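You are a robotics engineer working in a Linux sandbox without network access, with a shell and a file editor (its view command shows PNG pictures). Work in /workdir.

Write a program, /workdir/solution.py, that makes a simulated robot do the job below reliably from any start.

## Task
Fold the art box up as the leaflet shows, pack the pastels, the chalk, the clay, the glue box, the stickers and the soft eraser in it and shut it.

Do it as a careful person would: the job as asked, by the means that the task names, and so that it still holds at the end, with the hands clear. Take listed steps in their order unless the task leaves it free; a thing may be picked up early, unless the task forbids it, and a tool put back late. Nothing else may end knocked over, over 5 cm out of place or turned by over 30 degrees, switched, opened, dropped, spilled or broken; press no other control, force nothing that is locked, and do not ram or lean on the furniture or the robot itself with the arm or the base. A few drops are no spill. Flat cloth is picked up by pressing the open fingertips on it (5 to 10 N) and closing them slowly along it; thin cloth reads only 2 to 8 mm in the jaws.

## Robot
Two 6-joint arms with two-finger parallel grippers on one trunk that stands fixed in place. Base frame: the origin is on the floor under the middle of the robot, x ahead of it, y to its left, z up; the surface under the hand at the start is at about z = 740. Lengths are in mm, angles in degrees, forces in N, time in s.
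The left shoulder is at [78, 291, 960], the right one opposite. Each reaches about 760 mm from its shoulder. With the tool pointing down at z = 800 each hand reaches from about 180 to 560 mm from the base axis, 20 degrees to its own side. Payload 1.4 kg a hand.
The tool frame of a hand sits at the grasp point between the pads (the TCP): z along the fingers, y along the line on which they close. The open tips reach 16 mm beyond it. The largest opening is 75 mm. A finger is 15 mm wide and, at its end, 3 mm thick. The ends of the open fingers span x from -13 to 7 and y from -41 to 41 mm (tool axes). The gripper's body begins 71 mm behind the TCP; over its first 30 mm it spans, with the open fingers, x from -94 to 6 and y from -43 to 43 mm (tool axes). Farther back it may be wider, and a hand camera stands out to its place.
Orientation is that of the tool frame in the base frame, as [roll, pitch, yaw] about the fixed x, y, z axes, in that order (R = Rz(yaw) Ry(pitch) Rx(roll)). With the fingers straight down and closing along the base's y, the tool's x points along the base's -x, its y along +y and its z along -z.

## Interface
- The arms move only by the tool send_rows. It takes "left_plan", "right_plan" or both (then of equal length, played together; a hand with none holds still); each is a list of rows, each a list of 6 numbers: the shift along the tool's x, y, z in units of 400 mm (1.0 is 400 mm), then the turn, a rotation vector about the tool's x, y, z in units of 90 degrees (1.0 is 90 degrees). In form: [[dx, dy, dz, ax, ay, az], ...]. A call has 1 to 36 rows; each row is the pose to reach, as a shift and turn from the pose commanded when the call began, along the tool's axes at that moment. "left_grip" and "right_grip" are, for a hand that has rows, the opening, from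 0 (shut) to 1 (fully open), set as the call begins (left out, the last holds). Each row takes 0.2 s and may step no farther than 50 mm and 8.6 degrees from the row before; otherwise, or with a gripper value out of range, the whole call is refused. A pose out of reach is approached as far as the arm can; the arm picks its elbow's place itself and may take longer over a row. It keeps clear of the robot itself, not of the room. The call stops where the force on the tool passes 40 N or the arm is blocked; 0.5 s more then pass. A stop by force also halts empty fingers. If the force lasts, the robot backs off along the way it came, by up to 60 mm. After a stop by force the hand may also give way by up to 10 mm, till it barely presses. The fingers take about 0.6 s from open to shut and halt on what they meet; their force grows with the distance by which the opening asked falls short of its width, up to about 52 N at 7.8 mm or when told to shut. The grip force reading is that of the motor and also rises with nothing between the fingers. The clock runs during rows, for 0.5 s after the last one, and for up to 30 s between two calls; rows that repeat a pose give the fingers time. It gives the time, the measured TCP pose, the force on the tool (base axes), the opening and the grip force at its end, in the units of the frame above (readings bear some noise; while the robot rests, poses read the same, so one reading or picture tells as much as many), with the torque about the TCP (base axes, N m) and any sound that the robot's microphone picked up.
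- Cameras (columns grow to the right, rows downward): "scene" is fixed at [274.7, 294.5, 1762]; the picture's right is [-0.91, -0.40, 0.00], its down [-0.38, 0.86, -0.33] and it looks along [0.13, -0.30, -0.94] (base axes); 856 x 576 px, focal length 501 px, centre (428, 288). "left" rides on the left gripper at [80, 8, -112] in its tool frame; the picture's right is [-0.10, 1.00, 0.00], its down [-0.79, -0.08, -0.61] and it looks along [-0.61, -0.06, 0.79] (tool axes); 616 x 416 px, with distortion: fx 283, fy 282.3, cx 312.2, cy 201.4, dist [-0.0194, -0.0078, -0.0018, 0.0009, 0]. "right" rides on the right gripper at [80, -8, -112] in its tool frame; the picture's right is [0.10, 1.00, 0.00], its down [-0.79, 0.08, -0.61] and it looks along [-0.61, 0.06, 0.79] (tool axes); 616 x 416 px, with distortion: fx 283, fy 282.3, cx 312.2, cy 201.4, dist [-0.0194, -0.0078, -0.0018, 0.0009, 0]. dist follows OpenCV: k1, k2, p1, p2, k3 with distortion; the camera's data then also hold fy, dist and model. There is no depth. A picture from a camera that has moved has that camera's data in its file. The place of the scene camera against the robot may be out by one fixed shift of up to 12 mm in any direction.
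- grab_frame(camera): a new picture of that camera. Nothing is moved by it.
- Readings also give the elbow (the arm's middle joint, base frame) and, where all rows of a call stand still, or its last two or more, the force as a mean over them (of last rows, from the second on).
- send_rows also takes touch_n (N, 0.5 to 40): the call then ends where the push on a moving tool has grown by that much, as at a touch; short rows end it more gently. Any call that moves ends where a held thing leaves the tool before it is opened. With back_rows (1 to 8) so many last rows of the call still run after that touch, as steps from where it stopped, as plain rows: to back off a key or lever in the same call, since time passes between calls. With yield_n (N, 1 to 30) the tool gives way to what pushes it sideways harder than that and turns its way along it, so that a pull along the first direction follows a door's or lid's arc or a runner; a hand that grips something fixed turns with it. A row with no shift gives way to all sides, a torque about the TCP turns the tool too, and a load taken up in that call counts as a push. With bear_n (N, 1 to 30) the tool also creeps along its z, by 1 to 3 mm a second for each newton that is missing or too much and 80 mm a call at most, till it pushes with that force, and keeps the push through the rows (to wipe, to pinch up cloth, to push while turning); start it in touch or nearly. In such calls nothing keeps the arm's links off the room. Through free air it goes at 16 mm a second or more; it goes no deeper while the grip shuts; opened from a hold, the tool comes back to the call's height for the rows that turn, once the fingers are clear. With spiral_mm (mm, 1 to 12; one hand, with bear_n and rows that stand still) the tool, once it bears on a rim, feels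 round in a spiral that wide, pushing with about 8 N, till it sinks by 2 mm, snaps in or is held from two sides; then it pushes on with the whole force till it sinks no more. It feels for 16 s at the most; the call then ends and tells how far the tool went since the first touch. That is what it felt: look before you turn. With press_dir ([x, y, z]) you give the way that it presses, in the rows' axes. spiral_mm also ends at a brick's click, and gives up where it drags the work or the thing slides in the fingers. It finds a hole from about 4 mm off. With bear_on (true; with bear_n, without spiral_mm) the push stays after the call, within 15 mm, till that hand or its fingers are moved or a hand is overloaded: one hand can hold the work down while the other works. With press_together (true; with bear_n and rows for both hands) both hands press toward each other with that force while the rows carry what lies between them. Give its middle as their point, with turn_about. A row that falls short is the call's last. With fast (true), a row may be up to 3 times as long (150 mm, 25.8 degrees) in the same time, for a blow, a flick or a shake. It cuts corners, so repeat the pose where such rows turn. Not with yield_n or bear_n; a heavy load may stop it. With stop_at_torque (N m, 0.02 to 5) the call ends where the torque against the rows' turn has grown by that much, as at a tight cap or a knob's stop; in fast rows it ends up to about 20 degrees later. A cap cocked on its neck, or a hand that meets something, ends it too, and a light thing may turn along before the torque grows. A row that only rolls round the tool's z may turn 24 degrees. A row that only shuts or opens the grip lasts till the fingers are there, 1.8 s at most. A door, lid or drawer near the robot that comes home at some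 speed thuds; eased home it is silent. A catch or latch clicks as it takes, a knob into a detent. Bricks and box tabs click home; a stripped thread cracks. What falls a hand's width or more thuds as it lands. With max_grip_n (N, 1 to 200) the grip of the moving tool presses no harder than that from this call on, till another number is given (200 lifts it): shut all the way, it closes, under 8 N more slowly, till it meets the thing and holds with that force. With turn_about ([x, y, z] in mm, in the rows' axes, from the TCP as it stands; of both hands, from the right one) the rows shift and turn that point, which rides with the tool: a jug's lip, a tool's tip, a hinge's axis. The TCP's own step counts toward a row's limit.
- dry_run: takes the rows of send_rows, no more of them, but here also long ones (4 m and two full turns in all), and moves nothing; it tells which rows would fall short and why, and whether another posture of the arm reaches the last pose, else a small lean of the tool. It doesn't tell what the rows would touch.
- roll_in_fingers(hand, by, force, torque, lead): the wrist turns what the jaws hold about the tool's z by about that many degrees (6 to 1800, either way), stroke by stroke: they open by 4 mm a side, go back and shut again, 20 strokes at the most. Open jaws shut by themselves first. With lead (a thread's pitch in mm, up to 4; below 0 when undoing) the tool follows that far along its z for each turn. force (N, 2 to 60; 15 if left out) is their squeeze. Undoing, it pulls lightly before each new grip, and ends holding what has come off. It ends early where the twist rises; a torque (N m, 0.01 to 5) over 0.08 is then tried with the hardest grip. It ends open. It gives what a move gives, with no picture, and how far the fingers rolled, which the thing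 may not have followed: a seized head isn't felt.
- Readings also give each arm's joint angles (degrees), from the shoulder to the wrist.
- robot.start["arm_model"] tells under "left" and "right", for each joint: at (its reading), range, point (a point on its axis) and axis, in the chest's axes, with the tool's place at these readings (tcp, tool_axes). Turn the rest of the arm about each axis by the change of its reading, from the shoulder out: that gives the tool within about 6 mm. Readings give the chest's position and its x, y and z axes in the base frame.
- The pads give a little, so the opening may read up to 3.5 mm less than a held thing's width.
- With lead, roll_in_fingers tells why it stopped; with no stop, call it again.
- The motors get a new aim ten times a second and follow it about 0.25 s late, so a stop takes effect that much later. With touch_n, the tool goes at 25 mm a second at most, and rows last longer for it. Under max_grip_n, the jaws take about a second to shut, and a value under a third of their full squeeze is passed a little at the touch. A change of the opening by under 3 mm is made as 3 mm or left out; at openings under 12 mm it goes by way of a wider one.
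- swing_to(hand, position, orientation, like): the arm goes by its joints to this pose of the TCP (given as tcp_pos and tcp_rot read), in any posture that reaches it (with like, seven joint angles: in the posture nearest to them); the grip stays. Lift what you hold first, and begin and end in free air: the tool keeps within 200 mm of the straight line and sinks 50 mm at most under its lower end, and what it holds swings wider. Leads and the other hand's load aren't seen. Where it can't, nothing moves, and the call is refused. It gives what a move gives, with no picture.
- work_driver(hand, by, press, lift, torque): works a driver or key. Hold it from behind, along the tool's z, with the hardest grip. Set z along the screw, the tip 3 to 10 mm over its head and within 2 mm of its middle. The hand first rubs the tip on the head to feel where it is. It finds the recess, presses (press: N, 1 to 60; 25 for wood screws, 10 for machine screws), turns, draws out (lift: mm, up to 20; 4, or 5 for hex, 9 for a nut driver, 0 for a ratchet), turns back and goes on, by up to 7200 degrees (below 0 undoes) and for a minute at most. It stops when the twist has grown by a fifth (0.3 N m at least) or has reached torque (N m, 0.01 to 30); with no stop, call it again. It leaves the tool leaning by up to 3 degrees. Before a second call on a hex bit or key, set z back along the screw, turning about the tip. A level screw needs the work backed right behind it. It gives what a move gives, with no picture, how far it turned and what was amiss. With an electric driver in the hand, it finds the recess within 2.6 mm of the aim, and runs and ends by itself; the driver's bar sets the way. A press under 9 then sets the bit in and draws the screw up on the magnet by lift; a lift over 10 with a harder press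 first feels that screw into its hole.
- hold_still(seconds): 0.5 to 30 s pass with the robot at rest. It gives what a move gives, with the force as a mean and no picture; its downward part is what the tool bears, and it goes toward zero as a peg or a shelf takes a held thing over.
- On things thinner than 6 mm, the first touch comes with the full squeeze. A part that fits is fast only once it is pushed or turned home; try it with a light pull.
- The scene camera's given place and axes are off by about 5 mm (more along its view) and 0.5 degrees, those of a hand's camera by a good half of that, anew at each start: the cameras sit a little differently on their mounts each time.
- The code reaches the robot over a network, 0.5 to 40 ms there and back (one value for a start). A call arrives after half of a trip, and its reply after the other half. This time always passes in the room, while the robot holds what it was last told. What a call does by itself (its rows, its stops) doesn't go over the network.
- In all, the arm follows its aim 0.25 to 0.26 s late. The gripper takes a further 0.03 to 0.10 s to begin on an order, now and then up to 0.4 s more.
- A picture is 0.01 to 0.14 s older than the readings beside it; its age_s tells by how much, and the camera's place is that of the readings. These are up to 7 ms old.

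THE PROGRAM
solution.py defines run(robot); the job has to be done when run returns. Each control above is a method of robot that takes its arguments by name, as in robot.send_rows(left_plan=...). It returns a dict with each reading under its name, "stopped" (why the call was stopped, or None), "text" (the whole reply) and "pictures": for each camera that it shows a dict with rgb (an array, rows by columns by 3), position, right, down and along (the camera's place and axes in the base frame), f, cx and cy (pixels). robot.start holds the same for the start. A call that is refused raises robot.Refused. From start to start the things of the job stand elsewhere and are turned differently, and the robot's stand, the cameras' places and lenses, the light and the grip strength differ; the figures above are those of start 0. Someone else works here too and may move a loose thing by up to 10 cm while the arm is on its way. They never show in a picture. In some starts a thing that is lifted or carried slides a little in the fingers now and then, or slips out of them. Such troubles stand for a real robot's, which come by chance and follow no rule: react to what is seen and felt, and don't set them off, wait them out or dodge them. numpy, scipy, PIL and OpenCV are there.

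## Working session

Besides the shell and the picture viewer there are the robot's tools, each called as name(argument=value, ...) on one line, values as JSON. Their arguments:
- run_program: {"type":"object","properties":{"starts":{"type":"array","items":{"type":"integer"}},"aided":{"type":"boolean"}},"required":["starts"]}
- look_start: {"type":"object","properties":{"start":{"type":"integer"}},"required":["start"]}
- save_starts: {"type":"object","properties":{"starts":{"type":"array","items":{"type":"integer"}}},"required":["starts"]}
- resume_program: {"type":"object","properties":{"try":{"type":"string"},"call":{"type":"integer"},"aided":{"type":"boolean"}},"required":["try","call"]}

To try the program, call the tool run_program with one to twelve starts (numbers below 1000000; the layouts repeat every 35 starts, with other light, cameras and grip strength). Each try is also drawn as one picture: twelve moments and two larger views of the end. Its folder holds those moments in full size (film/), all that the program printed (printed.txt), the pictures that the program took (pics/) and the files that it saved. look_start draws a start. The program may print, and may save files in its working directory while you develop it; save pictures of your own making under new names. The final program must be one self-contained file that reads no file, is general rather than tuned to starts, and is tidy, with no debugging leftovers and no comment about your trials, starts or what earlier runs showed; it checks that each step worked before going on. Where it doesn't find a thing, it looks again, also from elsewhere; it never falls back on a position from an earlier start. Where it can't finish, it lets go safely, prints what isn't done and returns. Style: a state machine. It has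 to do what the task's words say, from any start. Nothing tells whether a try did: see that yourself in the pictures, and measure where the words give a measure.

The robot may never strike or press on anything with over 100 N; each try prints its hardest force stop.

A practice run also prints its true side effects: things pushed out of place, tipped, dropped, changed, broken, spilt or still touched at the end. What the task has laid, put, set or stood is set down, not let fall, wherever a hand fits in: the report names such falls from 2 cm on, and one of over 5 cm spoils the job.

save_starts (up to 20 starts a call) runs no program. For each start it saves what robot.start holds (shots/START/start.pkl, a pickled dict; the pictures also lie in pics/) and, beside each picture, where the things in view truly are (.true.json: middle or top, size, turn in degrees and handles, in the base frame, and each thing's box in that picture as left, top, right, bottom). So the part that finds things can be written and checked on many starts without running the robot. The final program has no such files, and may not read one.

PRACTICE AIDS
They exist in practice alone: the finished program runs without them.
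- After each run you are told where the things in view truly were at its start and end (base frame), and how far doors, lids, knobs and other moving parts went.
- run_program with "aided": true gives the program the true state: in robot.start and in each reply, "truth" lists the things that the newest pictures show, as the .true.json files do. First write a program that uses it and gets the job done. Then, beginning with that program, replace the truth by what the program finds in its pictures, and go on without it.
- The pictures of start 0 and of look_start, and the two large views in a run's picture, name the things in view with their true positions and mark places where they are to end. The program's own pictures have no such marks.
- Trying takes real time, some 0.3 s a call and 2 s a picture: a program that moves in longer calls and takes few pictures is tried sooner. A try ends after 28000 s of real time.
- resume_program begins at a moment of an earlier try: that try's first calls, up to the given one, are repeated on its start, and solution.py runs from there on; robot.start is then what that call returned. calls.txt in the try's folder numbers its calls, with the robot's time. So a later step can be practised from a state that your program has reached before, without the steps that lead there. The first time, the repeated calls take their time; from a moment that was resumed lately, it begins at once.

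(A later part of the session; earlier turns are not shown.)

```bash
cd /workdir; cat src/k_job.py
```

```text
# ---------------------------------------------------------------- the job

WORK_PLACE, PACKING_PLACE = on_table(408, -50, -20), on_table(380, -20, 10)  # where both arms reach best
NEARLY = np.array([30, 7])  # how near the blank has to be drawn to a place

# what each thing is to lie on, or where it is to lie in the box (x, y, yaw)
PACKING = {'pastels': (-35, 30, 0), 'chalk': 'pastels', 'clay': (-35, -35, 0), 'glue box': (49, 0, 90),
           'stickers': 'glue box', 'soft eraser': 'clay'}

SIDES = dict(near=(0, 110), far=(0, 110))
FRONT_EARS = dict(far_front_ear=(-60, 120), near_front_ear=(-60, 120))
BACK_EARS = dict(near_back_ear=(-60, 120), far_back_ear=(-60, 120))
FRONT = dict(front=(0, 95), top=(0, 90), inner=(0, 100))
LID = dict(back=(0, 92), lid=(0, 95), flap=(-10, 110), near_wing=(0, 110), far_wing=(0, 110))

# For each state: how often it may be entered, the state to go on with after trouble in it, the creases that
# have to be measured again then, and what is left undone if the job ends in it.
State = namedtuple('State', 'patience fallback creases undone')
UNFOLDED, UNSHUT = 'the box is not folded up, nothing is packed and it is not shut', 'the box is not shut'
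STATES = {
    'survey': State(4, 'survey', {}, UNFOLDED),
    'plan_work': State(5, 'plan_work', {}, UNFOLDED),
    'drag_blank': State(14, 'plan_work', {}, UNFOLDED),
    'hook_side': State(5, 'drag_blank', SIDES, UNFOLDED),
    'carry_blank': State(5, 'drag_blank', SIDES, UNFOLDED),
    'raise_sides': State(10, 'raise_sides', SIDES, UNFOLDED),
    'front_ears': State(16, 'front_ears', FRONT_EARS, UNFOLDED),
    'raise_front': State(6, 'front_ears', {'front': (0, 80), **FRONT_EARS}, UNFOLDED),
    'roll_front': State(4, 'roll_front', FRONT, UNFOLDED),
    'lock_front': State(4, 'roll_front', FRONT, UNFOLDED),
    'back_ears': State(10, 'back_ears', BACK_EARS, UNFOLDED),
    'raise_lid': State(4, 'raise_lid', LID, UNFOLDED),
    'fold_wings': State(20, 'fold_wings', LID, UNFOLDED),
    'fold_flap': State(8, 'fold_flap', LID, UNFOLDED),
    'set_box': State(6, 'set_box', LID, UNSHUT),
    'pack': State(24, 'pack', {}, UNSHUT),
    'lower_lid': State(4, 'fold_wings', LID, UNSHUT),
    'tuck_flap': State(4, 'check_lid', LID, UNSHUT),
    'press_lid': State(4, 'check_lid', LID, UNSHUT),
    'check_lid': State(8, 'fold_wings', LID, UNSHUT),
    'recover': State(20, None, {}, None),
}


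class Job(Mover):
    """The job as a state machine: each state is a method that gives the name of the next."""
    stops = None  # the places to which the blank is still to be drawn; it is hooked at the last
    place = along = None  # where the tray is made, and where its front wall is hooked
    filled = False  # whether all things are packed
    closing = None  # the left hand's path for shutting the lid

    def __init__(self, robot):
        super().__init__(robot)
        self.visits, self.working = Counter(), 'survey'

    def step(self, state):
        """Runs a state and gives the next one, or None at the end."""
        self.visits[state] += 1
        self.working = self.working if state == 'recover' else state
        if self.visits[state] > STATES[state].patience:
            return self.give_up()
        try:
            return getattr(self, state)()
        except (Trouble, self.robot.Refused) as trouble:
            print(f'{state}: {trouble}')
            return 'recover'

    def free_hands(self):
        self.hold, self.pressing = None, False
        loads = [self.let_go(arm) for arm in (self.right, self.left)]
        for arm in (self.right, self.left, self.right):
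            with contextlib.suppress(NoWay):
                self.rest(arm)
        return [load.name for load in loads if load]

    def recover(self):
        """Frees the hands after trouble and looks how things stand."""
        state, dropped = STATES[self.working], self.free_hands()
        if self.working == 'survey':
            self.reset(1)
            return 'survey'
        self.look(2.5 * ON_TABLE, **state.creases)
        if state.creases:
            self.inspect(self.left if self.locked else self.right, **state.creases)
        for name in dropped:
            self.find_again(name, looks=2)
        return state.fallback

    def give_up(self):
        with contextlib.suppress(Trouble, self.robot.Refused):
            self.free_hands()
        print(f'Not done: {STATES[self.working].undone}.')
        if STATES[self.working].undone == UNSHUT and self.unpacked():
            print(f'Not packed: {", ".join(self.unpacked())}.')

    def in_the_way(self, floors, margin=14):
        """The things that the box would meet in these places."""
        rim = rim_of(placed(self.box))[::3]
        rim = np.vstack([app(floor, rim) for floor in floors])
        return [name for name in THINGS if name in self.blocks and self.blocks[name].room(rim, 0).min() < margin]

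    def passing(self, stops):
        """The places through which the blank passes on its way by some stops."""
        return [blend(a, b, part) for a, b in zip([self.box.floor] + stops, stops) for part in np.linspace(0, 1, 7)[1:]]

    def can_drag(self, stops):
        there = copy.copy(self)
        with contextlib.suppress(NoWay):
            for stop in stops:
                for _ in range(3):
                    if (gap(there.box.floor, stop) > NEARLY).any():
                        there.box = there.box.but(there.plan_drag(stop)[0][-1])
            return (gap(there.box.floor, stops[-1]) <= NEARLY).all()
        return False

    def plan_stops(self, start):
        """The stops on the blank's way to where it is hooked, with a detour if that spares moving a thing."""
        here, rim = self.box.floor, rim_of(placed(self.box))[::3]
        detours = [pose(blend(here, start, 0.5)[:3, 3] + [x, y, 0], blend(here, start, turn)[:3, :3])
                   for x, y in itertools.product(range(-100, 101, 25), range(-120, 121, 40)) for turn in (0.25, 0.5, 0.75, 1)]
        detours = [T for T in detours if self.table.depth(app(T, [0, 50, 0])) > 50 and self.table.room(app(T, rim), 0).min() > 10]

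        def cost(stops):
            met = [self.blocks[name] for margin in (5, 22) for name in self.in_the_way(self.passing(stops), margin)]
            bother = sum(60 + min(stretch(arm, block.pose[:3, 3]) for arm in (self.left, self.right)) for block in met)
            return bother + sum(120 + gap(a, b) @ [1, 3] for a, b in zip([here] + stops, stops))

        routes = sorted([[start]] + [[T, start] for T in detours], key=cost)
        return next((stops for stops in routes[:8] if len(stops) == 1 or self.can_drag(stops)), [start])

    def work_places(self, along):
        """The places for making the tray, with the front wall hooked there: (worth, place, things in the way, along)."""
        table, choices = self.table, tray_ways(along)
        places = np.array([on_table(*p) for p in itertools.product(range(385, 476, 15), range(-178, 63, 16), range(-40, -9, 5))])
        slack = self.left.solve(places[:, None] @ np.array(carry_path(np.eye(4), np.eye(4))))[1].min(1)
        for ways in choices:
            places, slack = places[slack > 2], slack[slack > 2]
            slack = np.minimum(slack, np.max([self.right.solve(places[:, None] @ poses_of(way.path))[1].min(1) for way in ways], 0))
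        rim = rim_of(placed(self.box))[::3]
        for place, worth in zip(places[slack > 2], np.minimum(slack[slack > 2], 7)):
            dragged = np.vstack([app(blend(self.box.floor, place, part), rim) for part in (0.25, 0.5, 0.75, 1)])
            room = min(table.room(dragged[-len(rim):], -10).min(),
                       table.depth(app(place, [(-10, -87, 0), (-10, 87, 0), (along - 20, -215, 0)])).min())
            overhang = max(-table.depth(app(place, [(-101, -87, 0), (-101, 87, 0)])).min(), 0)
            if room > 12:
                rooms = {name: block.room(dragged, 0).min() for name, block in self.blocks.items() if name in THINGS}
                crowded = {name for name in rooms if rooms[name] < 22}.union(self.cramping(place, along))
                room = min([room, 36] + [rooms[name] for name in rooms if name not in crowded])
                worth += room / 6 - overhang / 10 - along / 30 - gap(place, WORK_PLACE) @ [0.04, 0.2] - 4 * len(crowded)
                yield worth, place, crowded, along

    def cramping(self, place, along):
        """The things that would be in the right hand's way as it makes the tray at a place."""
        low = low_sweep(along)
        return [name for name in THINGS if name in self.blocks and self.blocks[name].room(app(place, low[:, :3]), low[:, 3]).min() < 14]

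    def plan_work(self):
        """Chooses where the blank is to be hooked and where the tray is to be made, and clears that place."""
        for arm in (self.left, self.right):
            self.rest(arm)
            self.grip(arm, OPEN)
        places = sorted((option for along in FRONT_HOOKS for option in self.work_places(along)), key=lambda option: -option[0])
        for worth, self.place, crowded, self.along in places[:120]:
            cleared = copy.copy(self)
            cleared.box = self.box.but(self.place)
            cleared.blocks = {name: block for name, block in self.blocks.items() if name not in crowded}
            if all(cleared.best_way(self.right, ways) for ways in tray_ways(self.along)[::-1]):
                starts = [(shift, pose(shift * self.table.pose[:3, 0]) @ self.place) for shift in range(-36, 49, 12)]
                ease, start = max(((cleared.hooking(start, 23) - abs(shift) / 8, start) for shift, start in starts), key=lambda pair: pair[0])
                if ease > -np.inf:
                    self.stops = self.plan_stops(start)
                    names = [name for name in THINGS if name in self.in_the_way(self.passing(self.stops), 22) + self.cramping(self.place, self.along)]
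                    self.log('work', round(worth, 1), self.place[:2, 3], round(yaw_of(self.place)), [(*T[:2, 3].round().astype(int).tolist(), round(yaw_of(T))) for T in self.stops], crowded, names, self.along)
                    self.clear_away(names)
                    return 'drag_blank'
        raise Trouble('there is no room to fold the box')

    def clear_away(self, names, floors=()):
        """Puts things aside, out of the box's way through these places and to its work place."""
        floors = [self.box.floor, *floors, *self.passing(self.stops), self.place, self.place @ pose([0, -70, 0])]
        boxes = [self.box.but(floor) for floor in floors]
        while names:
            name, *names = sorted(names, key=lambda name: not self.plan_move(name, self.free_spots(name, boxes)))
            self.park(name, boxes)

    def off_edge(self, point, margin):
        """Whether a fingertip that hooks card at a point comes down well on the table or else well beside it."""
        return abs(self.table.depth(point) - 5) > margin

    def hooking(self, floor, margin):
        """How easily the hands can take the blank up where its floor is and carry it to the work place; -inf if not at all."""
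        there = copy.copy(self)
        there.box = self.box.but(floor)
        if (self.off_edge(app(floor, SIDE_EDGE[:3, 3]), margin) and there.room_for(there.box) > -8
                and there.margin(self.left, carry_path(floor, self.place), 20, skip=[*PANELS, 'partner']).min() > 4):
            return (there.best_way(self.right, far_press_ways()) or [-np.inf])[0]
        return -np.inf

    def drag_blank(self):
        """Draws the flat blank to where it is to be hooked."""
        for arm in (self.left, self.right):
            self.rest(arm)
        self.look(2.5 * ON_TABLE)
        if (gap(self.box.floor, self.stops[-1]) < NEARLY).all() and self.hooking(self.box.floor, 11) > -np.inf:
            self.stops = self.stops[-1:]
            return 'hook_side'
        if len(self.stops) > 1 and (gap(self.box.floor, self.stops[0]) < NEARLY).all():
            self.stops.pop(0)
        floors, poses = self.plan_drag(self.stops[0])
        self.log('drag', len(floors), len(poses), floors[-1][:2, 3].round(), round(yaw_of(floors[-1])))
        if self.in_the_way(floors[1:], 5):
            self.clear_away(self.in_the_way(floors[1:], 5), floors)
        else:
            self.drag_box(floors, poses, min(7 + self.visits['drag_blank'], 12))
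        return 'drag_blank'

    def hook_side(self):
        """The right hand holds the far side down; the left takes the near side and turns the blank up, which creases both."""
        left, right = self.left, self.right
        self.hold_down(right, self.choose(right, far_press_ways()).path, 0)
        if self.box.angles['near'] < 38:
            self.hook(left, SIDE_HOOK)
            self.go({left: left.pose @ CENTRING}, {left: 0}, stride=5, wait=4, max_grip_n=200)
        else:
            self.slip_over(left, self.box['near'] @ SIDE_GRIP)
            self.grip(left, 0, max_grip_n=200)
            self.follow(left, [Box(about_far(turn), {'near': angle})['near'] @ SIDE_GRIP for turn, angle in ((10, 48), (23, 26))], stride=10)
        self.rep('side', left)
        if left.opening < 1:
            raise Trouble('the near side is not in the jaws')
        grip = inv(self.box.floor) @ left.pose
        self.follow(left, [turned_up(grip, turn) for turn in (7, 14, 21, 27)], wait=1)
        self.follow(left, [turned_up(grip, turn) for turn in (21, 14, 9)])
        self.lift_off(right, 30)
        flat = self.box.but(far=22, near=25)
        self.box = flat.but(flat.floor @ about_far(30))
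        self.rest(right)
        self.box = flat
        return 'carry_blank'

    def carry_blank(self):
        """Sets the blank down in its place and folds the near side over."""
        left, path = self.left, carry_path(self.box.floor, self.place @ pose([-9, 0, 0]))
        self.go({left: path[0]})
        self.go({left: path[1:6]}, turn=5, wait=1)
        self.go({left: path[6:9]}, wait=1)
        self.go({left: path[9:-1]}, wait=1)
        self.grip(left, 30, 4)
        self.box = self.box.but(self.place, near=60, far=18)
        self.go({left: path[-1]})
        self.approach(left, FLOOR_PRESS, OPEN)
        self.inspect(self.right, 2.5 * ON_TABLE, near=(30, 90), far=(0, 40))
        return 'raise_sides' if self.box.angles['far'] > 8 and self.box.angles['near'] > 40 else 'drag_blank'

    def raise_sides(self):
        self.hold_floor(self.place)
        side = next((side for side in ('far', 'near') if self.box.angles[side] < 80), None)
        if side is None:
            return 'front_ears'
        way, back = side_push_paths(self.box, side)
        self.approach(self.right, way, 40)
        self.follow(self.right, way[1], wait=1)
        self.follow(self.right, way[2:], stride=8, wait=2)
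        self.follow(self.right, back, stride=8)
        self.box = self.box.but(**{side: 89, side + '_front_ear': -38, side + '_back_ear': -38})
        self.inspect(self.right, **{side: (20, 110), side + '_front_ear': (-60, 10)})
        return 'raise_sides'

    def front_ears(self):
        self.hold_floor(self.place)
        ear = next((ear for ear in ('far_front_ear', 'near_front_ear') if self.box.angles[ear] < 72), None)
        if ear is None:
            return 'raise_front'
        self.fold(self.right, ear, ear_ways(self.box, ear), dwell=30)
        self.inspect(self.right, **{ear: (-40, 120)})
        return 'front_ears'

    def raise_front(self):
        self.hold_floor(self.place)
        paths = [front_hook_path(along) for along in sorted((-30, *FRONT_HOOKS), key=lambda along: abs(along - self.along))
                 if self.off_edge(app(self.box.floor, [along - 5, -203, 0]), 12)]
        paths = [path for path in paths if self.margin(self.right, self.box.floor @ poses_of(path), HOOK_OPENING).min() > 0]
        path = paths[(self.visits['raise_front'] - 1) % len(paths)] if paths else front_hook_path(self.along)
        self.hook(self.right, path)
        self.follow(self.right, [pose(shift) @ path[-1].pose for shift in ([0, -25, 0], [0, -50, 40])], stride=10)
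        self.box = self.box.but(front=44)
        self.inspect(self.right, front=(0, 80))
        return 'roll_front' if self.box.angles['front'] > 25 else 'raise_front'

    def roll_front(self):
        self.hold_floor(self.place)
        right, paths = self.right, roll_paths(self.box)
        self.approach(right, paths[0][0], 60)
        self.follow(right, paths[0][0][1])
        self.follow(right, paths[0][0][2:], stride=10)
        for path, opening in paths[1:]:
            self.follow(right, path, opening, stride=8)
        return 'lock_front'

    def lock_front(self):
        """Squeezes the inner wall upright, so that its tabs find their slots, and presses them home."""
        right, self.heard = self.right, ''
        self.follow(right, [clamp_step(29, -13, 3, -78), clamp_step(29, -5, 3, -81)], 0, turn=2, wait=2, max_grip_n=200)
        self.follow(right, clamp_step(29), 0, turn=3, wait=4, max_grip_n=6)
        self.follow(right, clamp_step(36, 0, 14), stride=6, wait=1)
        self.rep('slid', right)
        y = app(inv(self.box.floor) @ right.pose, TIP)[1] + 1
        self.follow(right, [clamp_step(30, y=y - 1), clamp_step(-12, y=y)], 16, wait=1, max_grip_n=200)
        self.follow(right, clamp_step(-10, y=y), 0, wait=3)
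        self.follow(right, [clamp_step(-2, 0, force, y) for force in (4, 25)], stride=8, wait=2)
        self.rep('pressed', right)
        self.follow(right, [clamp_step(-2, y=y), clamp_step(-50, y=y)])
        self.box = self.box.but(front=90, top=85, inner=95, near=90, far=90, near_front_ear=90, far_front_ear=90)
        if 'click' not in self.heard:
            raise Trouble('the tabs have not clicked home')
        self.locked = True
        return 'back_ears'

    def back_ears(self):
        self.hold_front()
        ear = next((ear for ear in ('near_back_ear', 'far_back_ear') if self.box.angles[ear] < 75), None)
        if ear is None:
            return 'raise_lid'
        self.sweep(self.left, self.choose(self.left, sweep_ways(self.box, ear)))
        self.box = self.box.but(**{ear: 92})
        self.inspect(self.left, **{ear: (-40, 120)})
        return 'back_ears'

    def raise_lid(self):
        self.hold_front()
        box = placed(self.box).but(back=0)
        courses = [(-abs(flap) / 10, course(box.but(tilted(box.floor, 14), back=-3), dict(back=92, flap=flap), dict(back=30, flap=0), box.floor))
                   for flap in (0, -10, 10)]
        self.fold(self.left, 'flap', [fold_way('flap', grip, *c) for grip in FLAP_GRIPS for c in courses])
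        self.inspect(self.left, back=(0, 60))
        return 'fold_wings' if self.box.angles['back'] > 15 else 'raise_lid'

    def fold_wings(self):
        self.hold_front()
        wing = next((wing for wing in ('near_wing', 'far_wing') if self.box.angles[wing] < 81), None)
        if wing is None:
            return 'fold_flap'
        box, way = placed(self.box), 1 if wing == 'far_wing' else -1
        grips = [pinch(36, 48 * way, slant * way, camera) for slant in (45, 60, 80) for camera in (1, -1)]
        courses = [(end / 10 - 6 * (end < 157) - abs(last - 40) / 10,
                    course(box, {'back': last, 'flap': -12 * (end > 150), wing: end}, {'back': 30, 'flap': 0, wing: let_go_at(end)}))
                   for last in (25, 47, 70) for end in ((157, 110, 90) if box.angles[wing] < 40 else (157, 152))]
        self.fold(self.left, wing, [fold_way(wing, grip, *c) for grip in grips for c in courses], dwell=30)
        self.inspect(self.left, back=(5, 60), **{wing: (0, 110)})
        return 'fold_wings'

    def fold_flap(self):
        self.hold_front()
        courses = [((end - 150) / 3 + last / 10, course(placed(self.box), dict(back=last, flap=end), dict(back=30, flap=let_go_at(end))))
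                   for end in (150, 140, 130, 120) for last in (10, 20, 35)]
        self.fold(self.left, 'flap', [fold_way('flap', grip, *c) for grip in FLAP_GRIPS for c in courses])
        self.inspect(self.left, back=(5, 60), flap=(0, 110))
        return 'set_box' if self.box.angles['flap'] > 55 else 'fold_flap'

    def set_box(self):
        """Slides the box to where both hands reach into it and it can be shut."""
        if self.filled:
            return 'lower_lid'
        self.hold_front()
        self.choose(self.left, closing_ways(self.box), PACKING_PLACE)
        return 'pack'

    def slots(self, name):
        """The places (worth, pose) in the box for a thing: its own, or if that is taken any that is free."""
        block, slot, floor = self.blocks[name], PACKING[name], self.box.floor @ pose([0, 0, CARD / 2])
        others = {key: other for key, other in self.blocks.items() if key != name and key in THINGS}
        tops = {key: other.pose @ pose([0, 0, other.size[2] / 2]) for key, other in others.items()
                if self.packed(key) and lies_flat(other, self.things(but=key))}
        own = [tops[slot]] if slot in tops else [] if slot in THINGS else [floor @ pose([*slot[:2], 0], Rz(slot[2]))]
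        spare = [floor @ pose([x, y, 0], Rz(yaw)) for x, y, yaw in itertools.product(range(-70, 71, 10), range(-50, 61, 10), (0, 90))]
        for bases in (own, [*tops.values(), *spare]):
            laid = [Block(base @ pose([0, 0, block.size[2] / 2]), block.size) for base in bases]
            free = [spot.pose for spot in laid if self.inside(spot)
                    and all(other.room(spot.outline(), 0).min() > 3 for other in others.values())]
            if free:
                break
        return [(0, T @ pose(R=Rz(yaw))) for T in free[::len(free) // 30 + 1] for yaw in range(0, 360, 90 if name == 'stickers' else 180)]

    def inside(self, block):
        """Whether a thing lies in the box, under its rim and clear of where the wings and the flap go."""
        corners = app(inv(self.box.floor), block.corners())
        return ((corners > [-94, -74, -5]) & (corners < [94, 87, 49])).all()

    def packed(self, name):
        """Whether a thing is in the box; one that lies aslant has to be well down in it."""
        block = self.blocks.get(name)
        return block is not None and self.inside(block) and (lies_flat(block, self.things(but=name)) or block.top() < TABLE + 36)

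    def unpacked(self):
        return [] if self.filled else [name for name in PACKING if not self.packed(name)]

    def pack(self):
        """Packs one thing: if there is one, one that can be picked up as it lies."""
        self.release_front()
        self.look()
        for name in THINGS.keys() - self.blocks.keys():
            with contextlib.suppress(Trouble):
                self.find_again(name)
        names = [name for name in self.unpacked() if name in self.blocks]
        if not self.unpacked():
            self.filled, self.blocks = True, {'table': self.table}
            return 'lower_lid'
        if not names:
            return self.give_up()
        options = [(name, self.slots(name)) for name in names if PACKING[name] not in names]
        for name, slots in sorted(options, key=lambda option: not self.plan_move(*option)):
            if self.move_thing(name, slots):
                return 'pack'
        self.park(names[self.visits['pack'] % len(names)], [self.box])
        return 'pack'

    def lower_lid(self):
        """Pushes the lid over till its wings are in the box and its flap lies on the right hand's inner finger."""
        left, right, raised = self.left, self.right, 2 + len(LID_RAISING)
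        self.rest(left)
        self.hold_front()
        self.closing = path = self.choose(left, closing_ways(self.box)).path
        self.approach(left, path, 0)
        self.follow(left, path[1], wait=1)
        self.follow(left, path[2:raised], stride=12, wait=20)
        self.grip(right, HORN_OPENING)
        self.hold, horn = None, horn_step(HORN_LEANS[0], 8, 1.5, 5)
        self.follow(right, [clamp_step(12), horn_step(HORN_LEANS[0], 6), horn], stride=8, wait=1)
        self.follow_both(path[raised:raised + len(LID_LOWERING)], horn, stride=8, wait=1)
        self.box = self.box.but(back=90, lid=62)
        self.look(back=(60, 92), lid=(20, 95))
        if self.box.angles['lid'] < 54:
            raise Trouble('the lid does not come down')
        return 'tuck_flap'

    def tuck_flap(self):
        """Stands the shoehorn up, so that the flap slides down it into the box as the lid is pushed on."""
        self.follow(self.right, [horn_step(lean) for lean in HORN_LEANS], turn=4, wait=1)
        self.follow(self.left, self.closing[-1 - len(LID_TUCKING):-1], stride=5, wait=2)
        self.box = self.box.but(lid=82, flap=100)
        self.look(lid=(45, 95))
        self.rep('tucked', self.left)
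        if self.box.angles['lid'] < 74:
            raise Trouble('the flap does not go in')
        return 'press_lid'

    def press_lid(self):
        """Draws the shoehorn out and presses the lid home."""
        left, (far, steep) = self.left, HORN_LEANS
        T, out = inv(self.box.floor) @ left.pose, horn_step(far).pose
        home = up(T, 55 - app(T, TIP)[2])
        self.follow_both(Step(up(T, -8), (0, 0, -7)), [horn_step((far + steep) / 2), out, out @ pose([0, 0, -35])],
                         {self.right: HORN_OPENING + 5}, stride=8, turn=6)
        self.rep('out', left)
        self.follow(left, Step(home, (0, 0, -9)), stride=6, wait=25)
        self.rep('pressed', left)
        self.box = self.box.but(lid=90, flap=90)
        self.follow(left, [home, up(home, 15)], stride=3)
        self.lift_off(left)
        return 'check_lid'

    def check_lid(self):
        """Looks whether the lid stays shut with the hands clear, and presses it again if it stands ajar."""
        self.inspect(self.right, back=(60, 92), lid=(20, 100))
        for arm in (self.right, self.left):
            self.rest(arm)
        ajar = 180 - self.box.angles['back'] - self.box.angles['lid']
        if ajar < 4:
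            print('The box is folded up, packed and shut.')
            return None
        if ajar > 17:
            raise Trouble('the lid has come open')
        T = up(lid_step(self.box, 0, 90, 90, 130, 2, 20, 0).pose, -1)
        self.hold_down(self.left, [Step(up(T, 75)), Step(up(T, 45)), Step(T), Step(T, 12 * DOWN)], 0)
        self.follow(self.left, Step(T, 12 * DOWN), wait=25)
        self.follow(self.left, [T, up(T, 15), up(T, 60)], stride=3)
        return 'check_lid'


def run(robot):
    job, state = Job(robot), 'survey'
    while state:
        state = job.step(state)
```

```bash
cd /workdir; cat src/i_survey.py; cat src/h_moves.py
```

```text
# ---------------------------------------------------------------- looking round

# where the left hand stands to look round (x, y, heading, pitch); the right one stands opposite, but not as far out
STATIONS = ((330, 230, -55, 5), (350, 300, -5, 15), (340, 310, 40, 5), (260, 470, 15, 0), (320, 310, -10, -15))
MORE_STATIONS = ((430, 330, 25, 10), (440, 200, -20, 5), (280, 320, 70, -10), (400, 330, -40, -10))


class Lookout(Body):
    """Finds the box, the things and the table, and keeps track of them."""
    table = None

    def rest(self, arm):
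        """Takes an arm out of the way, to its own side."""
        if gap(arm.goal, REST[arm.side]).max() > 1:
            self.travel(arm, REST[arm.side])

    def look_round(self, stations):
        """Pictures of the whole table, from both hands and from the scene camera."""
        views = []
        for x, y, heading, pitch in stations:
            for arm in (self.left, self.right):
                out, turn = (y, heading) if arm.name == 'left' or y < 400 else (330, 0)
                station = pose([x, -out * arm.kin.sign, 965], hand_down(-turn * arm.kin.sign, pitch))
                if self.margin(arm, [station], OPEN)[0] > 0:
                    with contextlib.suppress(NoWay):
                        self.travel(arm, station, OPEN)
            views += [self.see(self.left.camera), self.see(self.right.camera)]
            views += [self.see(self.scene)] if abs(heading) > 5 else []
        return views

    def look_at_blank(self, arm, count=5):
        """Pictures of the blank's corners from postures that differ as much as they can."""
        random = np.random.default_rng(0)
        corners = [app(self.box.floor, [x, y, 0]) for x in (-110, 110) for y in (-120, 120)]
        poses = np.array([tip_at(corners[k % 4], hand_down(*random.uniform([-100, -30, -30], [100, 30, 30])),
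                                 (-20, 0, random.uniform(130, 220))) for k in range(600)])
        poses = poses[self.margin(arm, poses, OPEN, touching=()) > 20]
        postures, chosen = arm.solve(poses)[0], []
        spacing = np.linalg.norm(postures - postures.mean(0), axis=1)
        for _ in range(min(count, len(poses))):
            chosen.append(spacing.argmax())
            spacing = np.linalg.norm(postures[:, None] - postures[chosen], axis=-1).min(1)
        views = []
        while chosen:
            chosen.sort(key=lambda k: -np.linalg.norm(postures[k] - arm.q))
            self.travel(arm, poses[chosen.pop()])
            views.append(self.see(arm.camera))
        self.rest(arm)
        return views

    def look(self, doubt=ON_TABLE, earlier=(), **ranges):
        """Brings the box up to date from all three cameras; if its edges are not where they were, it is sought anew."""
        before = self.box
        if doubt is not IN_HAND:
            self.box = self.box.but(on_table(*self.box.floor[:2, 3], yaw_of(self.box.floor)))
        self.views = [self.see(camera) for camera in (self.scene, self.left.camera, self.right.camera)] + list(earlier)
        box = track(self.box, self.views, ranges, doubt).box
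        share = borne_out(box, self.views)
        if share < 0.55 and doubt is not IN_HAND:
            self.log('  lost', round(share, 2))
            for view in self.views:
                view.pose = view.expected()
            other = track(locate(self.box, self.views), self.views, ranges, 2.5 * ON_TABLE).box
            box = other if borne_out(other, self.views) > share + 0.1 else box
        self.box = box
        self.blocks.update({name: Block(box.floor @ inv(before.floor) @ block.pose, block.size)
                            for name, block in self.blocks.items() if name in THINGS and before.holds(block)})

    def vantage(self, arm, middle, sights, shun):
        """A pose, unlike those of the views in shun, from which the hand's camera sees the most of something round a point.

        For a view, sights gives each part's points that are in sight and how many it has in all.
        """
        random = np.random.default_rng(len(shun))
        poses = np.array([tip_at(middle, hand_down(*random.uniform([-130, -25, -25], [130, 30, 25])),
                                 random.uniform([-20, -40, 90], [30, 40, 210])) for _ in range(300)])
        poses = poses[self.margin(arm, poses, OPEN, touching=()) > 15][:60]
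        partner, view = self.other(arm), copy.copy(arm.camera.latest)
        centres, radii = partner.kin.balls(partner.q, partner.opening)

        def worth(T):
            view.pose, shares = T @ arm.camera.seat, []
            for points, count in sights(view):
                rays, balls = points - view.pose[:3, 3], centres - view.pose[:3, 3]
                along = np.clip(rays @ balls.T / (rays ** 2).sum(1, keepdims=True), 0, 1)
                shares.append(np.sqrt((np.linalg.norm(along[..., None] * rays[:, None] - balls, axis=-1) > radii + 12).all(1).sum() / count))
            alike = sum(np.exp(-np.linalg.norm(view.pose[:3, 3] - other.pose[:3, 3]) / 80) for other in shun)
            return np.mean(shares) + min(shares) - alike - gap(T, arm.pose) @ [0.0005, 0.002]

        return max(poses, key=worth, default=arm.pose)

    def face_panels(self, arm, ranges, shun=()):
        """Takes a hand to where its camera sees some panels wherever they are in their ranges."""
        states = [self.box] + [self.box.but(**{name: ends[k] for name, ends in ranges.items()}) for k in (0, 1)]

        def sights(view):
            return [(edges.points[edges.panel == k], (RIM_PANEL == k).sum()) for box in states
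                    for edges in [visible_edges(box, view, np.isin(NAMES, list(ranges)))] for k in map(NAMES.index, ranges)]

        self.travel(arm, self.vantage(arm, np.mean([box.corners(name).mean(0) for box in states for name in ranges], 0), sights, shun), OPEN)

    def face_thing(self, arm, name, shun=()):
        """Takes a hand to where its camera sees a thing and the room round it."""
        block = self.blocks[name]
        points = np.vstack([Block(block.pose, np.add(block.size, [more, more, 0])).corners() for more in (0, 12, 24)])

        def sights(view):
            sight = in_sight(view, block.pose[:3, 3], self.box, self.things(but=name))
            return [(points[sample(sight, view.project(points)[None])[0] > 0.5], len(points))]

        self.travel(arm, self.vantage(arm, block.pose[:3, 3], sights, shun), OPEN)

    def inspect(self, arm, doubt=ON_TABLE, **ranges):
        """Measures some creases with the help of a free hand, from one place after another till they are seen well."""
        earlier, expected = [], self.box.angles
        for _ in range(3):
            self.box = self.box.but(**expected)
            self.face_panels(arm, ranges, earlier)
            self.look(doubt, earlier, **ranges)
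            earlier.append(arm.camera.latest)
            evidence = [support(self.box, self.views, np.isin(NAMES, name)) for name in ranges]
            self.log('  evidence', np.round(evidence).tolist())
            if all(found > max(0.5 * count, 8) for found, count in evidence):
                return

    def things(self, but=None):
        return [block for name, block in self.blocks.items() if name in THINGS and name != but]

    def find_near(self, name, views, looks):
        """A thing that is near where it was: in these pictures or, after at least so many looks, in those of the nearer hand."""
        before = self.blocks[name]
        near = np.linalg.norm(GRID - before.pose[:2, 3], axis=-1) < 160
        arm = min((self.left, self.right), key=lambda arm: gap(arm.pose, before.pose)[0])
        for look in range(4):
            if look:
                with contextlib.suppress(NoWay):
                    self.face_thing(arm, name, [view for view in views if view.camera is arm.camera])
                views += [self.see(arm.camera), self.see(self.scene)]
            if look >= looks:
                block = find_thing(name, views, self.box, self.things(but=name), near, before.pose[2, 3] - TABLE)
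                if block and (lies_flat(block, self.things(but=name)) or look > 1):
                    return block
        return None

    def find_again(self, name, views=(), looks=0):
        """Brings a thing up to date: from close by if it is near where it was, else by looking all round."""
        views = list(views)
        block = self.find_near(name, views, looks) if name in self.blocks else None
        for stations in (STATIONS, MORE_STATIONS):
            if block is None:
                views += self.look_round(stations)
                block = find_thing(name, views, self.box, self.things(but=name))
                for arm in (self.left, self.right):
                    self.rest(arm)
        self.found(name, views, block)
        if block is None:
            if name in self.blocks and not self.box.holds(self.blocks[name]):
                del self.blocks[name]
            raise Trouble(f'the {name} is not to be seen')
        self.blocks[name] = block

    def survey(self):
        for arm in (self.left, self.right):
            self.anchor(arm)
        views = self.look_round(STATIONS)
        self.record(views)
        blank = find_blank(views)
        if blank is None:
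            views += self.look_round(MORE_STATIONS)
            blank = find_blank(views)
        if blank is None:
            raise Trouble('the flat box is not to be seen')
        if blank.floor[1, 1] < 0 and self.mirror == 1:
            self.reset(-1)
            return 'survey'
        self.box, self.blocks['table'] = blank, Table(views, blank, [])
        views += self.look_at_blank(self.right) + self.look_at_blank(self.left)
        self.box = calibrate(blank, views, 2)[0]
        self.record(views)
        for stations in ((), MORE_STATIONS):
            if any(name not in self.blocks for name in THINGS):
                views += self.look_round(stations)
                found = {name: find_thing(name, views, self.box, where=~footprint(self.box)) for name in THINGS}
                self.blocks.update({name: block for name, block in found.items() if block})
        self.table = self.blocks['table'] = Table(views, self.box, self.things())
        self.record(views)
        return 'plan_work'


# ---------------------------------------------------------------- the hands' paths, in the box's frame

FRONT_GRIP = aim(DOWN, [-1, 0, 0])
FRONT_HOLD = tip_at([0, -83.2, 18], FRONT_GRIP)
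REST = {'left': pose([330, 300, 960], FRONT_GRIP), 'right': pose([330, -300, 960], FRONT_GRIP)}


def placed(box):
    """The same box in its own frame."""
    return box.but(np.eye(4))


# One way to do something: at each step of its path the box's state, the jaws' opening and the other hand's pose.
Way = namedtuple('Way', 'worth states path openings partner', defaults=[None])


def poses_of(path):
    return np.array([step.pose for step in path])


def hand_down(heading=0, pitch=0, roll=0, spin=0):
    """Fingers down with the camera looking along heading; pitch tips them ahead and roll to the left."""
    return Rz(heading) @ Ry(-pitch) @ Rx(roll) @ Rz(spin) @ FRONT_GRIP


def press_path(x, y, R, force):
    """The fingertips come down on the card and hold it on the table."""
    T = tip_at([x, y, CARD / 2], R)
    return [Step(up(T, 40)), Step(up(T, 8)), Step(T), Step(T, (0, 0, -force))]


HOOK_OPENING = 40
# lift of the card, lean, roll and heading of the hand, push along the card and across it, advance under the card
HOOK_SIDE = ((4, 8, -4, 8, 4.5, 0.5, 0), (4, 8, 25, 8, 4.5, 0.5, 0), (7, 18, 25, -3, 4.5, 0.7, 0),
             (15, 22, 25, -3, 4, 1, 3), (22, 35, 28, 0, 2, 1.5, 10), (25, 42, 28, 0, 0, 1.5, 28))
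HOOK_FRONT = ((7, 8, -4, 8, 7, 1.5, 0), (7, 8, 25, 8, 7, 1.5, 0), (11, 18, 25, -3, 7, 2, 0), (22, 25, 20, -3, 5, 3, 5),
              (40, 30, 10, 0, 2, 3, 14), (65, 20, 0, 0, 0, 3, 18), (92, 0, 0, 0, 0, 3, 20))


def hook_path(edge, reach, stages):
    """One fingertip comes down beside an edge that lies on the table, bears on it, lifts it and slips under it.

    The frame edge lies on the table with x into the card, which turns about a crease that is reach away.
    """
    corner = (-7.3, -HOOK_OPENING / 2, TIP[2])

    def at(lift, lean, roll, heading, push, across, advance, height=0):
        R = Rz(heading) @ Ry(-lean) @ Rx(-roll) @ aim(DOWN, [0, 1, 0])
        radius = reach - advance
        T = tip_at([reach - radius * cos(lift), 0, radius * sin(lift) + height], R, corner)
        return Step(T, Ry(lift) @ [push, 0, across], corner).moved(edge)

    flat = (0, 8, -4, 8)
    return [at(*flat, 0, 0, -10, 35), at(*flat, 0, 0, -8, 10), at(*flat, 0, 0, -8), at(*flat, 0, -3, -8),
            at(*flat, 0, -3, 0), at(*flat, stages[0][4], -3, 0)] + [at(*stage) for stage in stages]


def front_hook_path(along):
    return hook_path(pose([along, -196.6, -CARD / 2], Rz(90)), 110, HOOK_FRONT)


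SIDE_EDGE = pose([-154.3, 15, -CARD / 2])
SIDE_HOOK = hook_path(SIDE_EDGE, 255.8, HOOK_SIDE)
SIDE_GRIP = pinch(24, -15, -28, -1)
CENTRING = pose([0, -18, 0])  # takes the middle of the jaws to the card that the hooking finger carries


def about_far(angle):
    """The motion that turns the blank up about the far side's crease."""
    return about([101.5, 0, 0], Ry(angle))


def turned_up(grip, angle):
    """The hand that holds the near side, with the blank turned up farther by an angle; the hand turns less."""
    return tip_at(app(about_far(angle) @ grip, TIP), Ry(angle / 3) @ grip[:3, :3])


@functools.cache
def far_press_ways():
    """The right hand's ways to hold the far side down while the left turns the blank up."""
    states = [Box(about_far(angle), {'far': angle}) for angle in (0, 0, 25, 47)]
    hook = [SIDE_HOOK[0].pose, SIDE_HOOK[7].pose, SIDE_HOOK[-1].pose, turned_up(SIDE_HOOK[-1].pose @ CENTRING, 27)]
    return [Way(-pitch / 6 - abs(spin) / 30, states, press_path(126, -65, hand_down(heading, pitch, 0, spin), 18), [0] * 4, hook)
            for pitch, heading, spin in itertools.product((30, 38, 46, 54), (85, 65, 45, 25), range(-75, 76, 25))]


def carry_path(start, end):
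    """The hand that holds the near side drags the blank between two places and folds that side."""
    stages = [(0, 75, 45), (0.25, 79, 41), (0.5, 83, 37), (0.75, 87, 33), (1, 90, 30), (1, 90, -2)]
    stages += [(1, angle, -3) for angle in (100, 110, 118)] + [(1, angle, -1) for angle in (105, 90, 72)]
    path = [up(Box(blend(start, end, part), {'near': angle})['near'] @ SIDE_GRIP, height) for part, angle, height in stages]
    return path + [path[-1] @ pose([0, 0, -50])]


def side_push_paths(box, side):
    """One finger raises a side by its edge, then pushes it far over so that it springs back upright."""
    box, out = placed(box), 1 if side == 'far' else -1
    start, opening = box.angles[side], 40

    def turned(angle):
        return (box.but(**{side: angle})[side] @ pinch(0, 0, -28 * out, -out))[:3, :3]

    finger = opening / 2 * np.sign(turned(90)[0, 1] * out)

    def by_edge(angle, turn, height, clear=0, force=0):
        R, edge = turned(turn), app(box.but(**{side: angle})[side], [52.8, -20 * out, 0])
        point = (-3, finger, TIP[2] + (edge[2] + CARD / 2 - height) / R[2, 2])
        return Step(tip_at(edge + [clear * out, 0, 0], R, point), (-force * sin(turn) * out, 0, force * cos(turn)), point)

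    def by_face(angle, force=0, u=42, n=-CARD / 2):
        face, point = box.but(**{side: angle})[side], (5, finger, TIP[2])
        return Step(tip_at(app(face, [u, -15 * out, n]), turned(90), point), face[:3, 2] * force, point)

    if start < 40:
        begin = by_edge(start, 80, 6, 10)
        way = [Step(up(begin.pose, 70)), begin, by_edge(start, 80, 5, 0, 2), by_edge(35, 80, 10, 0, 6),
               by_edge(50, 80, 17, 0, 8), by_edge(70, 85, 24, 0, 7), by_edge(88, 90, 32, 0, 6), by_face(100, 6, 34),
               by_face(112, 6, 34), by_face(95, 2, 34), by_edge(75, 90, 34), by_edge(58, 90, 34, 6)]
        start = 58
    else:
        begin = by_edge(start, 90, 34, 12)
        way = [Step(up(begin.pose, 45)), begin]
    way += [by_edge(min(start, 80), 90, 36), by_edge(80, 90, 42, 0, 1.5)]
    way += [by_face(*stage) for stage in ((92, 2.5), (105, 4), (120, 5.5), (135, 6.5), (145, 11), (155, 17), (165, 21))]
    back = [by_face(*stage) for stage in ((150, 8), (135, 3), (120, 2), (105, 1), (92, 0))]
    return way, back + [by_face(84, n=-5), Step(up(by_face(84, n=-8).pose, 45))]


def roll_paths(box):
    """The inner finger rolls the inner wall over the ears; each path comes with the opening of the jaws."""
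    box = placed(box)

    def at(front, roll, lean, opening, force=0, u=40, shift=(0, 0, 0)):
        wall, point = box.but(front=front, top=roll / 2, inner=roll / 2)['inner'], (-3, opening / 2 + 1.5, TIP[2])
        return Step(tip_at(app(wall, [u, 0, -3]) + shift, Rx(lean) @ FRONT_GRIP, point), wall[:3, 2] * force, point)

    leans = {0: 30, 15: 30, 30: 28, 45: 26, 60: 22, 75: 18, 90: 14, 105: 8}
    start, rolled = box.angles['front'], np.clip(box.angles['top'] + box.angles['inner'], 0, 100)
    first = rolled, np.interp(rolled, list(leans), list(leans.values())), 60
    way = [at(start, *first, shift=shift) for shift in ((0, -32, 40 + rolled / 4), (0, -30 + rolled / 8, -4 + rolled / 4), (0, 0, 0))]
    way += [at(front, *first, force) for front, force in ((60, 1.5), (75, 2), (90, 3)) if front > start]
    way += [at(90, roll, lean, 60, 7) for roll, lean in leans.items() if roll > rolled]
    return [(way, 60)] + [([at(90, roll, lean, w, 7)], w) for roll, lean, w in ((120, 0, 56), (135, -8, 50), (150, -14, 42))]


def clamp_step(depth, lean=0, force=0, y=-83.2):
    """The jaws that deep over the doubled front wall, leaning about its top."""
    point = (0, 0, TIP[2] - depth)
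    return Step(tip_at([0, y, 53], Rx(lean) @ FRONT_GRIP, point), (0, 0, -force), point)


FOLD_OPENING, FOLD_ENTRY = 44, 45
FLAP_GRIPS = [pinch(32, v, slant, camera) for v, slant in ((-50, -40), (0, -20), (0, 0), (0, 20), (50, 40)) for camera in (1, -1)]


def course(box, farthest, rest, floor=None):
    """The states of the box on its way to the farthest angles, and on to those at which it is let go."""
    def toward(first, angles, part):
        return first.but(**{name: first.angles[name] * (1 - part) + angle * part for name, angle in angles.items()})

    states = [toward(box, farthest, part) for part in np.linspace(0, 1, 13)]
    if floor is not None:
        states = [state.but(blend(box.floor, floor, min(k / 6, 1))) for k, state in enumerate(states)]
    return states + [toward(states[-1], rest, part) for part in np.linspace(0, 1, 6)[1:]]


def let_go_at(farthest):
    """Where to let go of a crease: a little before the angle to which it springs back."""
    return farthest / 2 + 16


def tilted(floor, angle):
    """The floor, turned up about its front edge."""
    return floor @ about([0, -88, -CARD / 2], Rx(angle))


def fold_way(panel, grip, worth, states):
    """The hand slips over a panel and follows it through the states."""
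    path, clear = [box[panel] @ grip for box in states], pose([0, 0, -FOLD_ENTRY])
    return Way(worth, states[:1] + states + states[-1:], steps([path[0] @ clear] + path + [path[-1] @ clear]),
               [FOLD_OPENING] * 2 + [3] * (len(states) - 1) + [25])


def ear_ways(box, ear, ends=(146, 140, 100, 85, 70)):
    """The ways to twist an ear in: all at once, or only part of the way."""
    box, upward = placed(box), np.sign(box[ear][2, 1])
    now = box.angles[ear]
    return [fold_way(ear, pinch(43, 7 * upward, slant * upward, camera), (end - 146) / 2 - lead / 4,
                     course(box.but(**{ear: now + lead}), {ear: end}, {ear: let_go_at(end)}))
            for slant in (78, 90, 105) for camera in (1, -1) for lead in (0, 10) for end in ends if end > now + 45]


FLOOR_PRESS = press_path(0, 78, aim([0.2, -0.7, -1], [0, 1, 0]), 20)


def sweep_way(box, ear, lean, camera):
    """One finger sweeps an ear round into the box, and the jaws press it flat on its side wall."""
    box = placed(box)
    side, end = np.sign(box[ear][:2, 3])
    R = aim([0, -sin(lean) * end, -cos(lean)], [0, camera * end, 0])
    start = min(box.angles[ear], 20)
    stages = [(start, 24, 62)] + [(angle, 11, 62) for angle in np.linspace(start, 135, 9)]
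    path = []
    for angle, clear, opening in stages:
        frame, point = box.but(**{ear: angle})[ear], (-7, np.sign(-side * R[0, 1]) * (opening / 2 + 5), TIP[2] - 18)
        push = 0.5 + max(angle, 0) / 150 if clear < 20 else 0
        path.append(Step(tip_at([*app(frame, [35, 0, -clear])[:2], 46], R, point), frame[:3, 2] * push, point))
    shut = tip_at([side * 100, end * 47, 28], R)
    angles, _, openings = zip(stages[0], *stages, (178, 0, 0), (90, 0, 40))
    return Way(lean * camera / 30, [box.but(**{ear: angle}) for angle in angles],
               [Step(up(path[0].pose, 55))] + path + [Step(shut), Step(up(shut, 60))], openings)


def sweep_ways(box, ear):
    return [sweep_way(box, ear, lean, camera) for lean in (0, 15, 30) for camera in (1, -1)]


# the back wall's and the lid's angles, the fingertips' distance from the lid's crease and from its face, their lean and push
LID_RAISING = ((45, 0, 142, 11, 60, 0.3), (60, 4, 135, 5, 60, 0.5), (70, 8, 110, 4, 58, 0.8), (80, 10, 85, 4, 56, 1),
               (90, 12, 70, 4, 55, 1.5))
LID_LOWERING = ((90, 22, 75, 4, 55, 1.8), (90, 35, 85, 4, 52, 1.9), (90, 50, 100, 4, 46, 1.9), (90, 63, 112, 3, 40, 1.9))
LID_TUCKING = ((90, 70, 116, 3, 35, 5), (90, 78, 118, 3, 35, 8))
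HORN_OPENING, HORN_LEANS = 21, (44, 20)


def lid_step(box, heading, back, lid, along, clear, lean, force):
    """The shut fingers push on the lid's outer face."""
    face = placed(box).but(back=back, lid=lid)['lid']
    return Step(tip_at(app(face, [along, 0, -clear]), Rz(heading) @ Rx(-lean) @ FRONT_GRIP), face[:3, 2] * force)


def horn_step(lean, depth=8, push=0, press=0):
    """The leaning jaws straddle the front wall: one finger stops the box, and the other is a shoehorn for the flap."""
    point = (0, HORN_OPENING / 2, TIP[2] - depth)
    return Step(tip_at([0, -78.4, 54.5], Rx(lean) @ FRONT_GRIP, point), (0, push, -press), point)


def closing_ways(box):
    """The left hand's ways to push the lid shut, with what the right hand does meanwhile."""
    ways, box = [], placed(box)
    stages = [(box.angles['back'], 0, 145, 22, 60, 0), *LID_RAISING, *LID_LOWERING, *LID_TUCKING, (90, 90, 118, 2, 35, 0)]
    states = [box.but(back=back, lid=lid) for back, lid, *_ in stages[:1] + stages]
    far, steep = (horn_step(lean).pose for lean in HORN_LEANS)
    partner = [FRONT_HOLD] * (2 + len(LID_RAISING)) + [far] * len(LID_LOWERING) + [steep] * len(LID_TUCKING) + [far @ pose([0, 0, -35])]
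    for heading in (0, -15, 15, -30, 30):
        path = [lid_step(box, heading, *stage) for stage in stages]
        ways.append(Way(-abs(heading) / 4, states, [Step(path[0].pose @ pose([0, 0, -45]))] + path, [0] * len(states), partner))
    return ways


FRONT_HOOKS = (0, 30, 60)


@functools.cache
def tray_ways(along):
    """What the right hand has to do to make the tray, while the left holds it: for each step, the ways of which it needs one."""
    flat = Box(np.eye(4))
    tray = flat.but(near=89, far=89, front=44)
    paths = [sum(side_push_paths(flat.but(far=20), 'far'), []), sum(side_push_paths(flat.but(near=62), 'near'), []),
             sum([path for path, _ in roll_paths(tray)], []) + [clamp_step(29, -13), clamp_step(36)], front_hook_path(along)]
    choices = [[Way(0, [flat] * len(path), path, [HOOK_OPENING] * len(path))] for path in paths]
    for ear in ('far_front_ear', 'near_front_ear'):
        choices += [ear_ways(tray.but(front=0, **{ear: now}), ear, [end]) for now, end in ((-38, 70), (45, 140))]
    return [[way._replace(partner=[FLOOR_PRESS[-1].pose] * len(way.path)) for way in ways] for ways in choices]


@functools.cache
def low_sweep(along):
    """The balls (x, y, z, radius) of the right hand that pass low over the table as it makes the tray."""
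    hand = Kinematics('right').hand(HOOK_OPENING)
    swept = np.vstack([np.c_[app(T, hand[:, :3]), hand[:, 3]] for ways in tray_ways(along)[:4] for T in poses_of(ways[0].path)])
    return swept[swept[:, 2] - swept[:, 3] < 30]


Grasp = namedtuple('Grasp', 'worth pose held width')  # the hand in the thing's frame as it comes, and as it holds it


def grasps(size):
    """The ways to grip a lying thing from above."""
    found = []
    for turn, pitch, roll in itertools.product((0, 90, 180, 270), (0, -12, 12, -24, 24, -34, 34, -43, 43), (0, -7, 7, -14, 14)):
        width = size[1 - turn // 90 % 2]
        if width < 62 and width * abs(sin(roll)) < size[2] - 7:
            point = 0, 0, 3 + 7 * abs(sin(pitch)) + width / 2 * abs(sin(roll)) - size[2] / 2
            worth = -abs(pitch) / 5 - abs(roll) / 2 - (width - size[1]) / 8
            found.append(Grasp(worth, tip_at(point, hand_down(turn, pitch, roll)), tip_at(point, hand_down(turn, pitch)), width))
    return found


# How the fingers may stand on something: how far they point away from the shoulder, the hand's spin, and the lean's bearing.
STANCES = [(pitch, 0, 0) for pitch in (0, -15, 18, 36)] + list(itertools.product((50, 60), (90, -90), [0]))
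CLOSE_STANCES = list(itertools.product((-20, -35), (0, 60, -60), (0, 50, -50)))


def stretch(arm, points):
    """How much nearer to an arm's shoulder or farther from it points lie than is best for it."""
    return np.abs(np.linalg.norm((points - arm.kin.base)[..., :2], axis=-1) - 420)


def pokes(arm, points, pitch, spin, turn):
    """The shut fingers on each of some points, in one stance."""
    return np.array([tip_at(point + [0, 0, 4 * abs(sin(pitch))], hand_down(bearing(point - arm.kin.base) + turn, pitch, 0, spin))
                     for point in points])


def drag_path(poses, force):
    """The fingers come down on something, press on it and draw it along."""
    pull = force * (DOWN + 0.4 * unit(app(poses[-1], TIP) - app(poses[0], TIP) + 1e-6))
    return steps([up(poses[0], 40), up(poses[0], 8), Step(poses[0], force * DOWN)] + [Step(T, pull) for T in poses[1:]])
```

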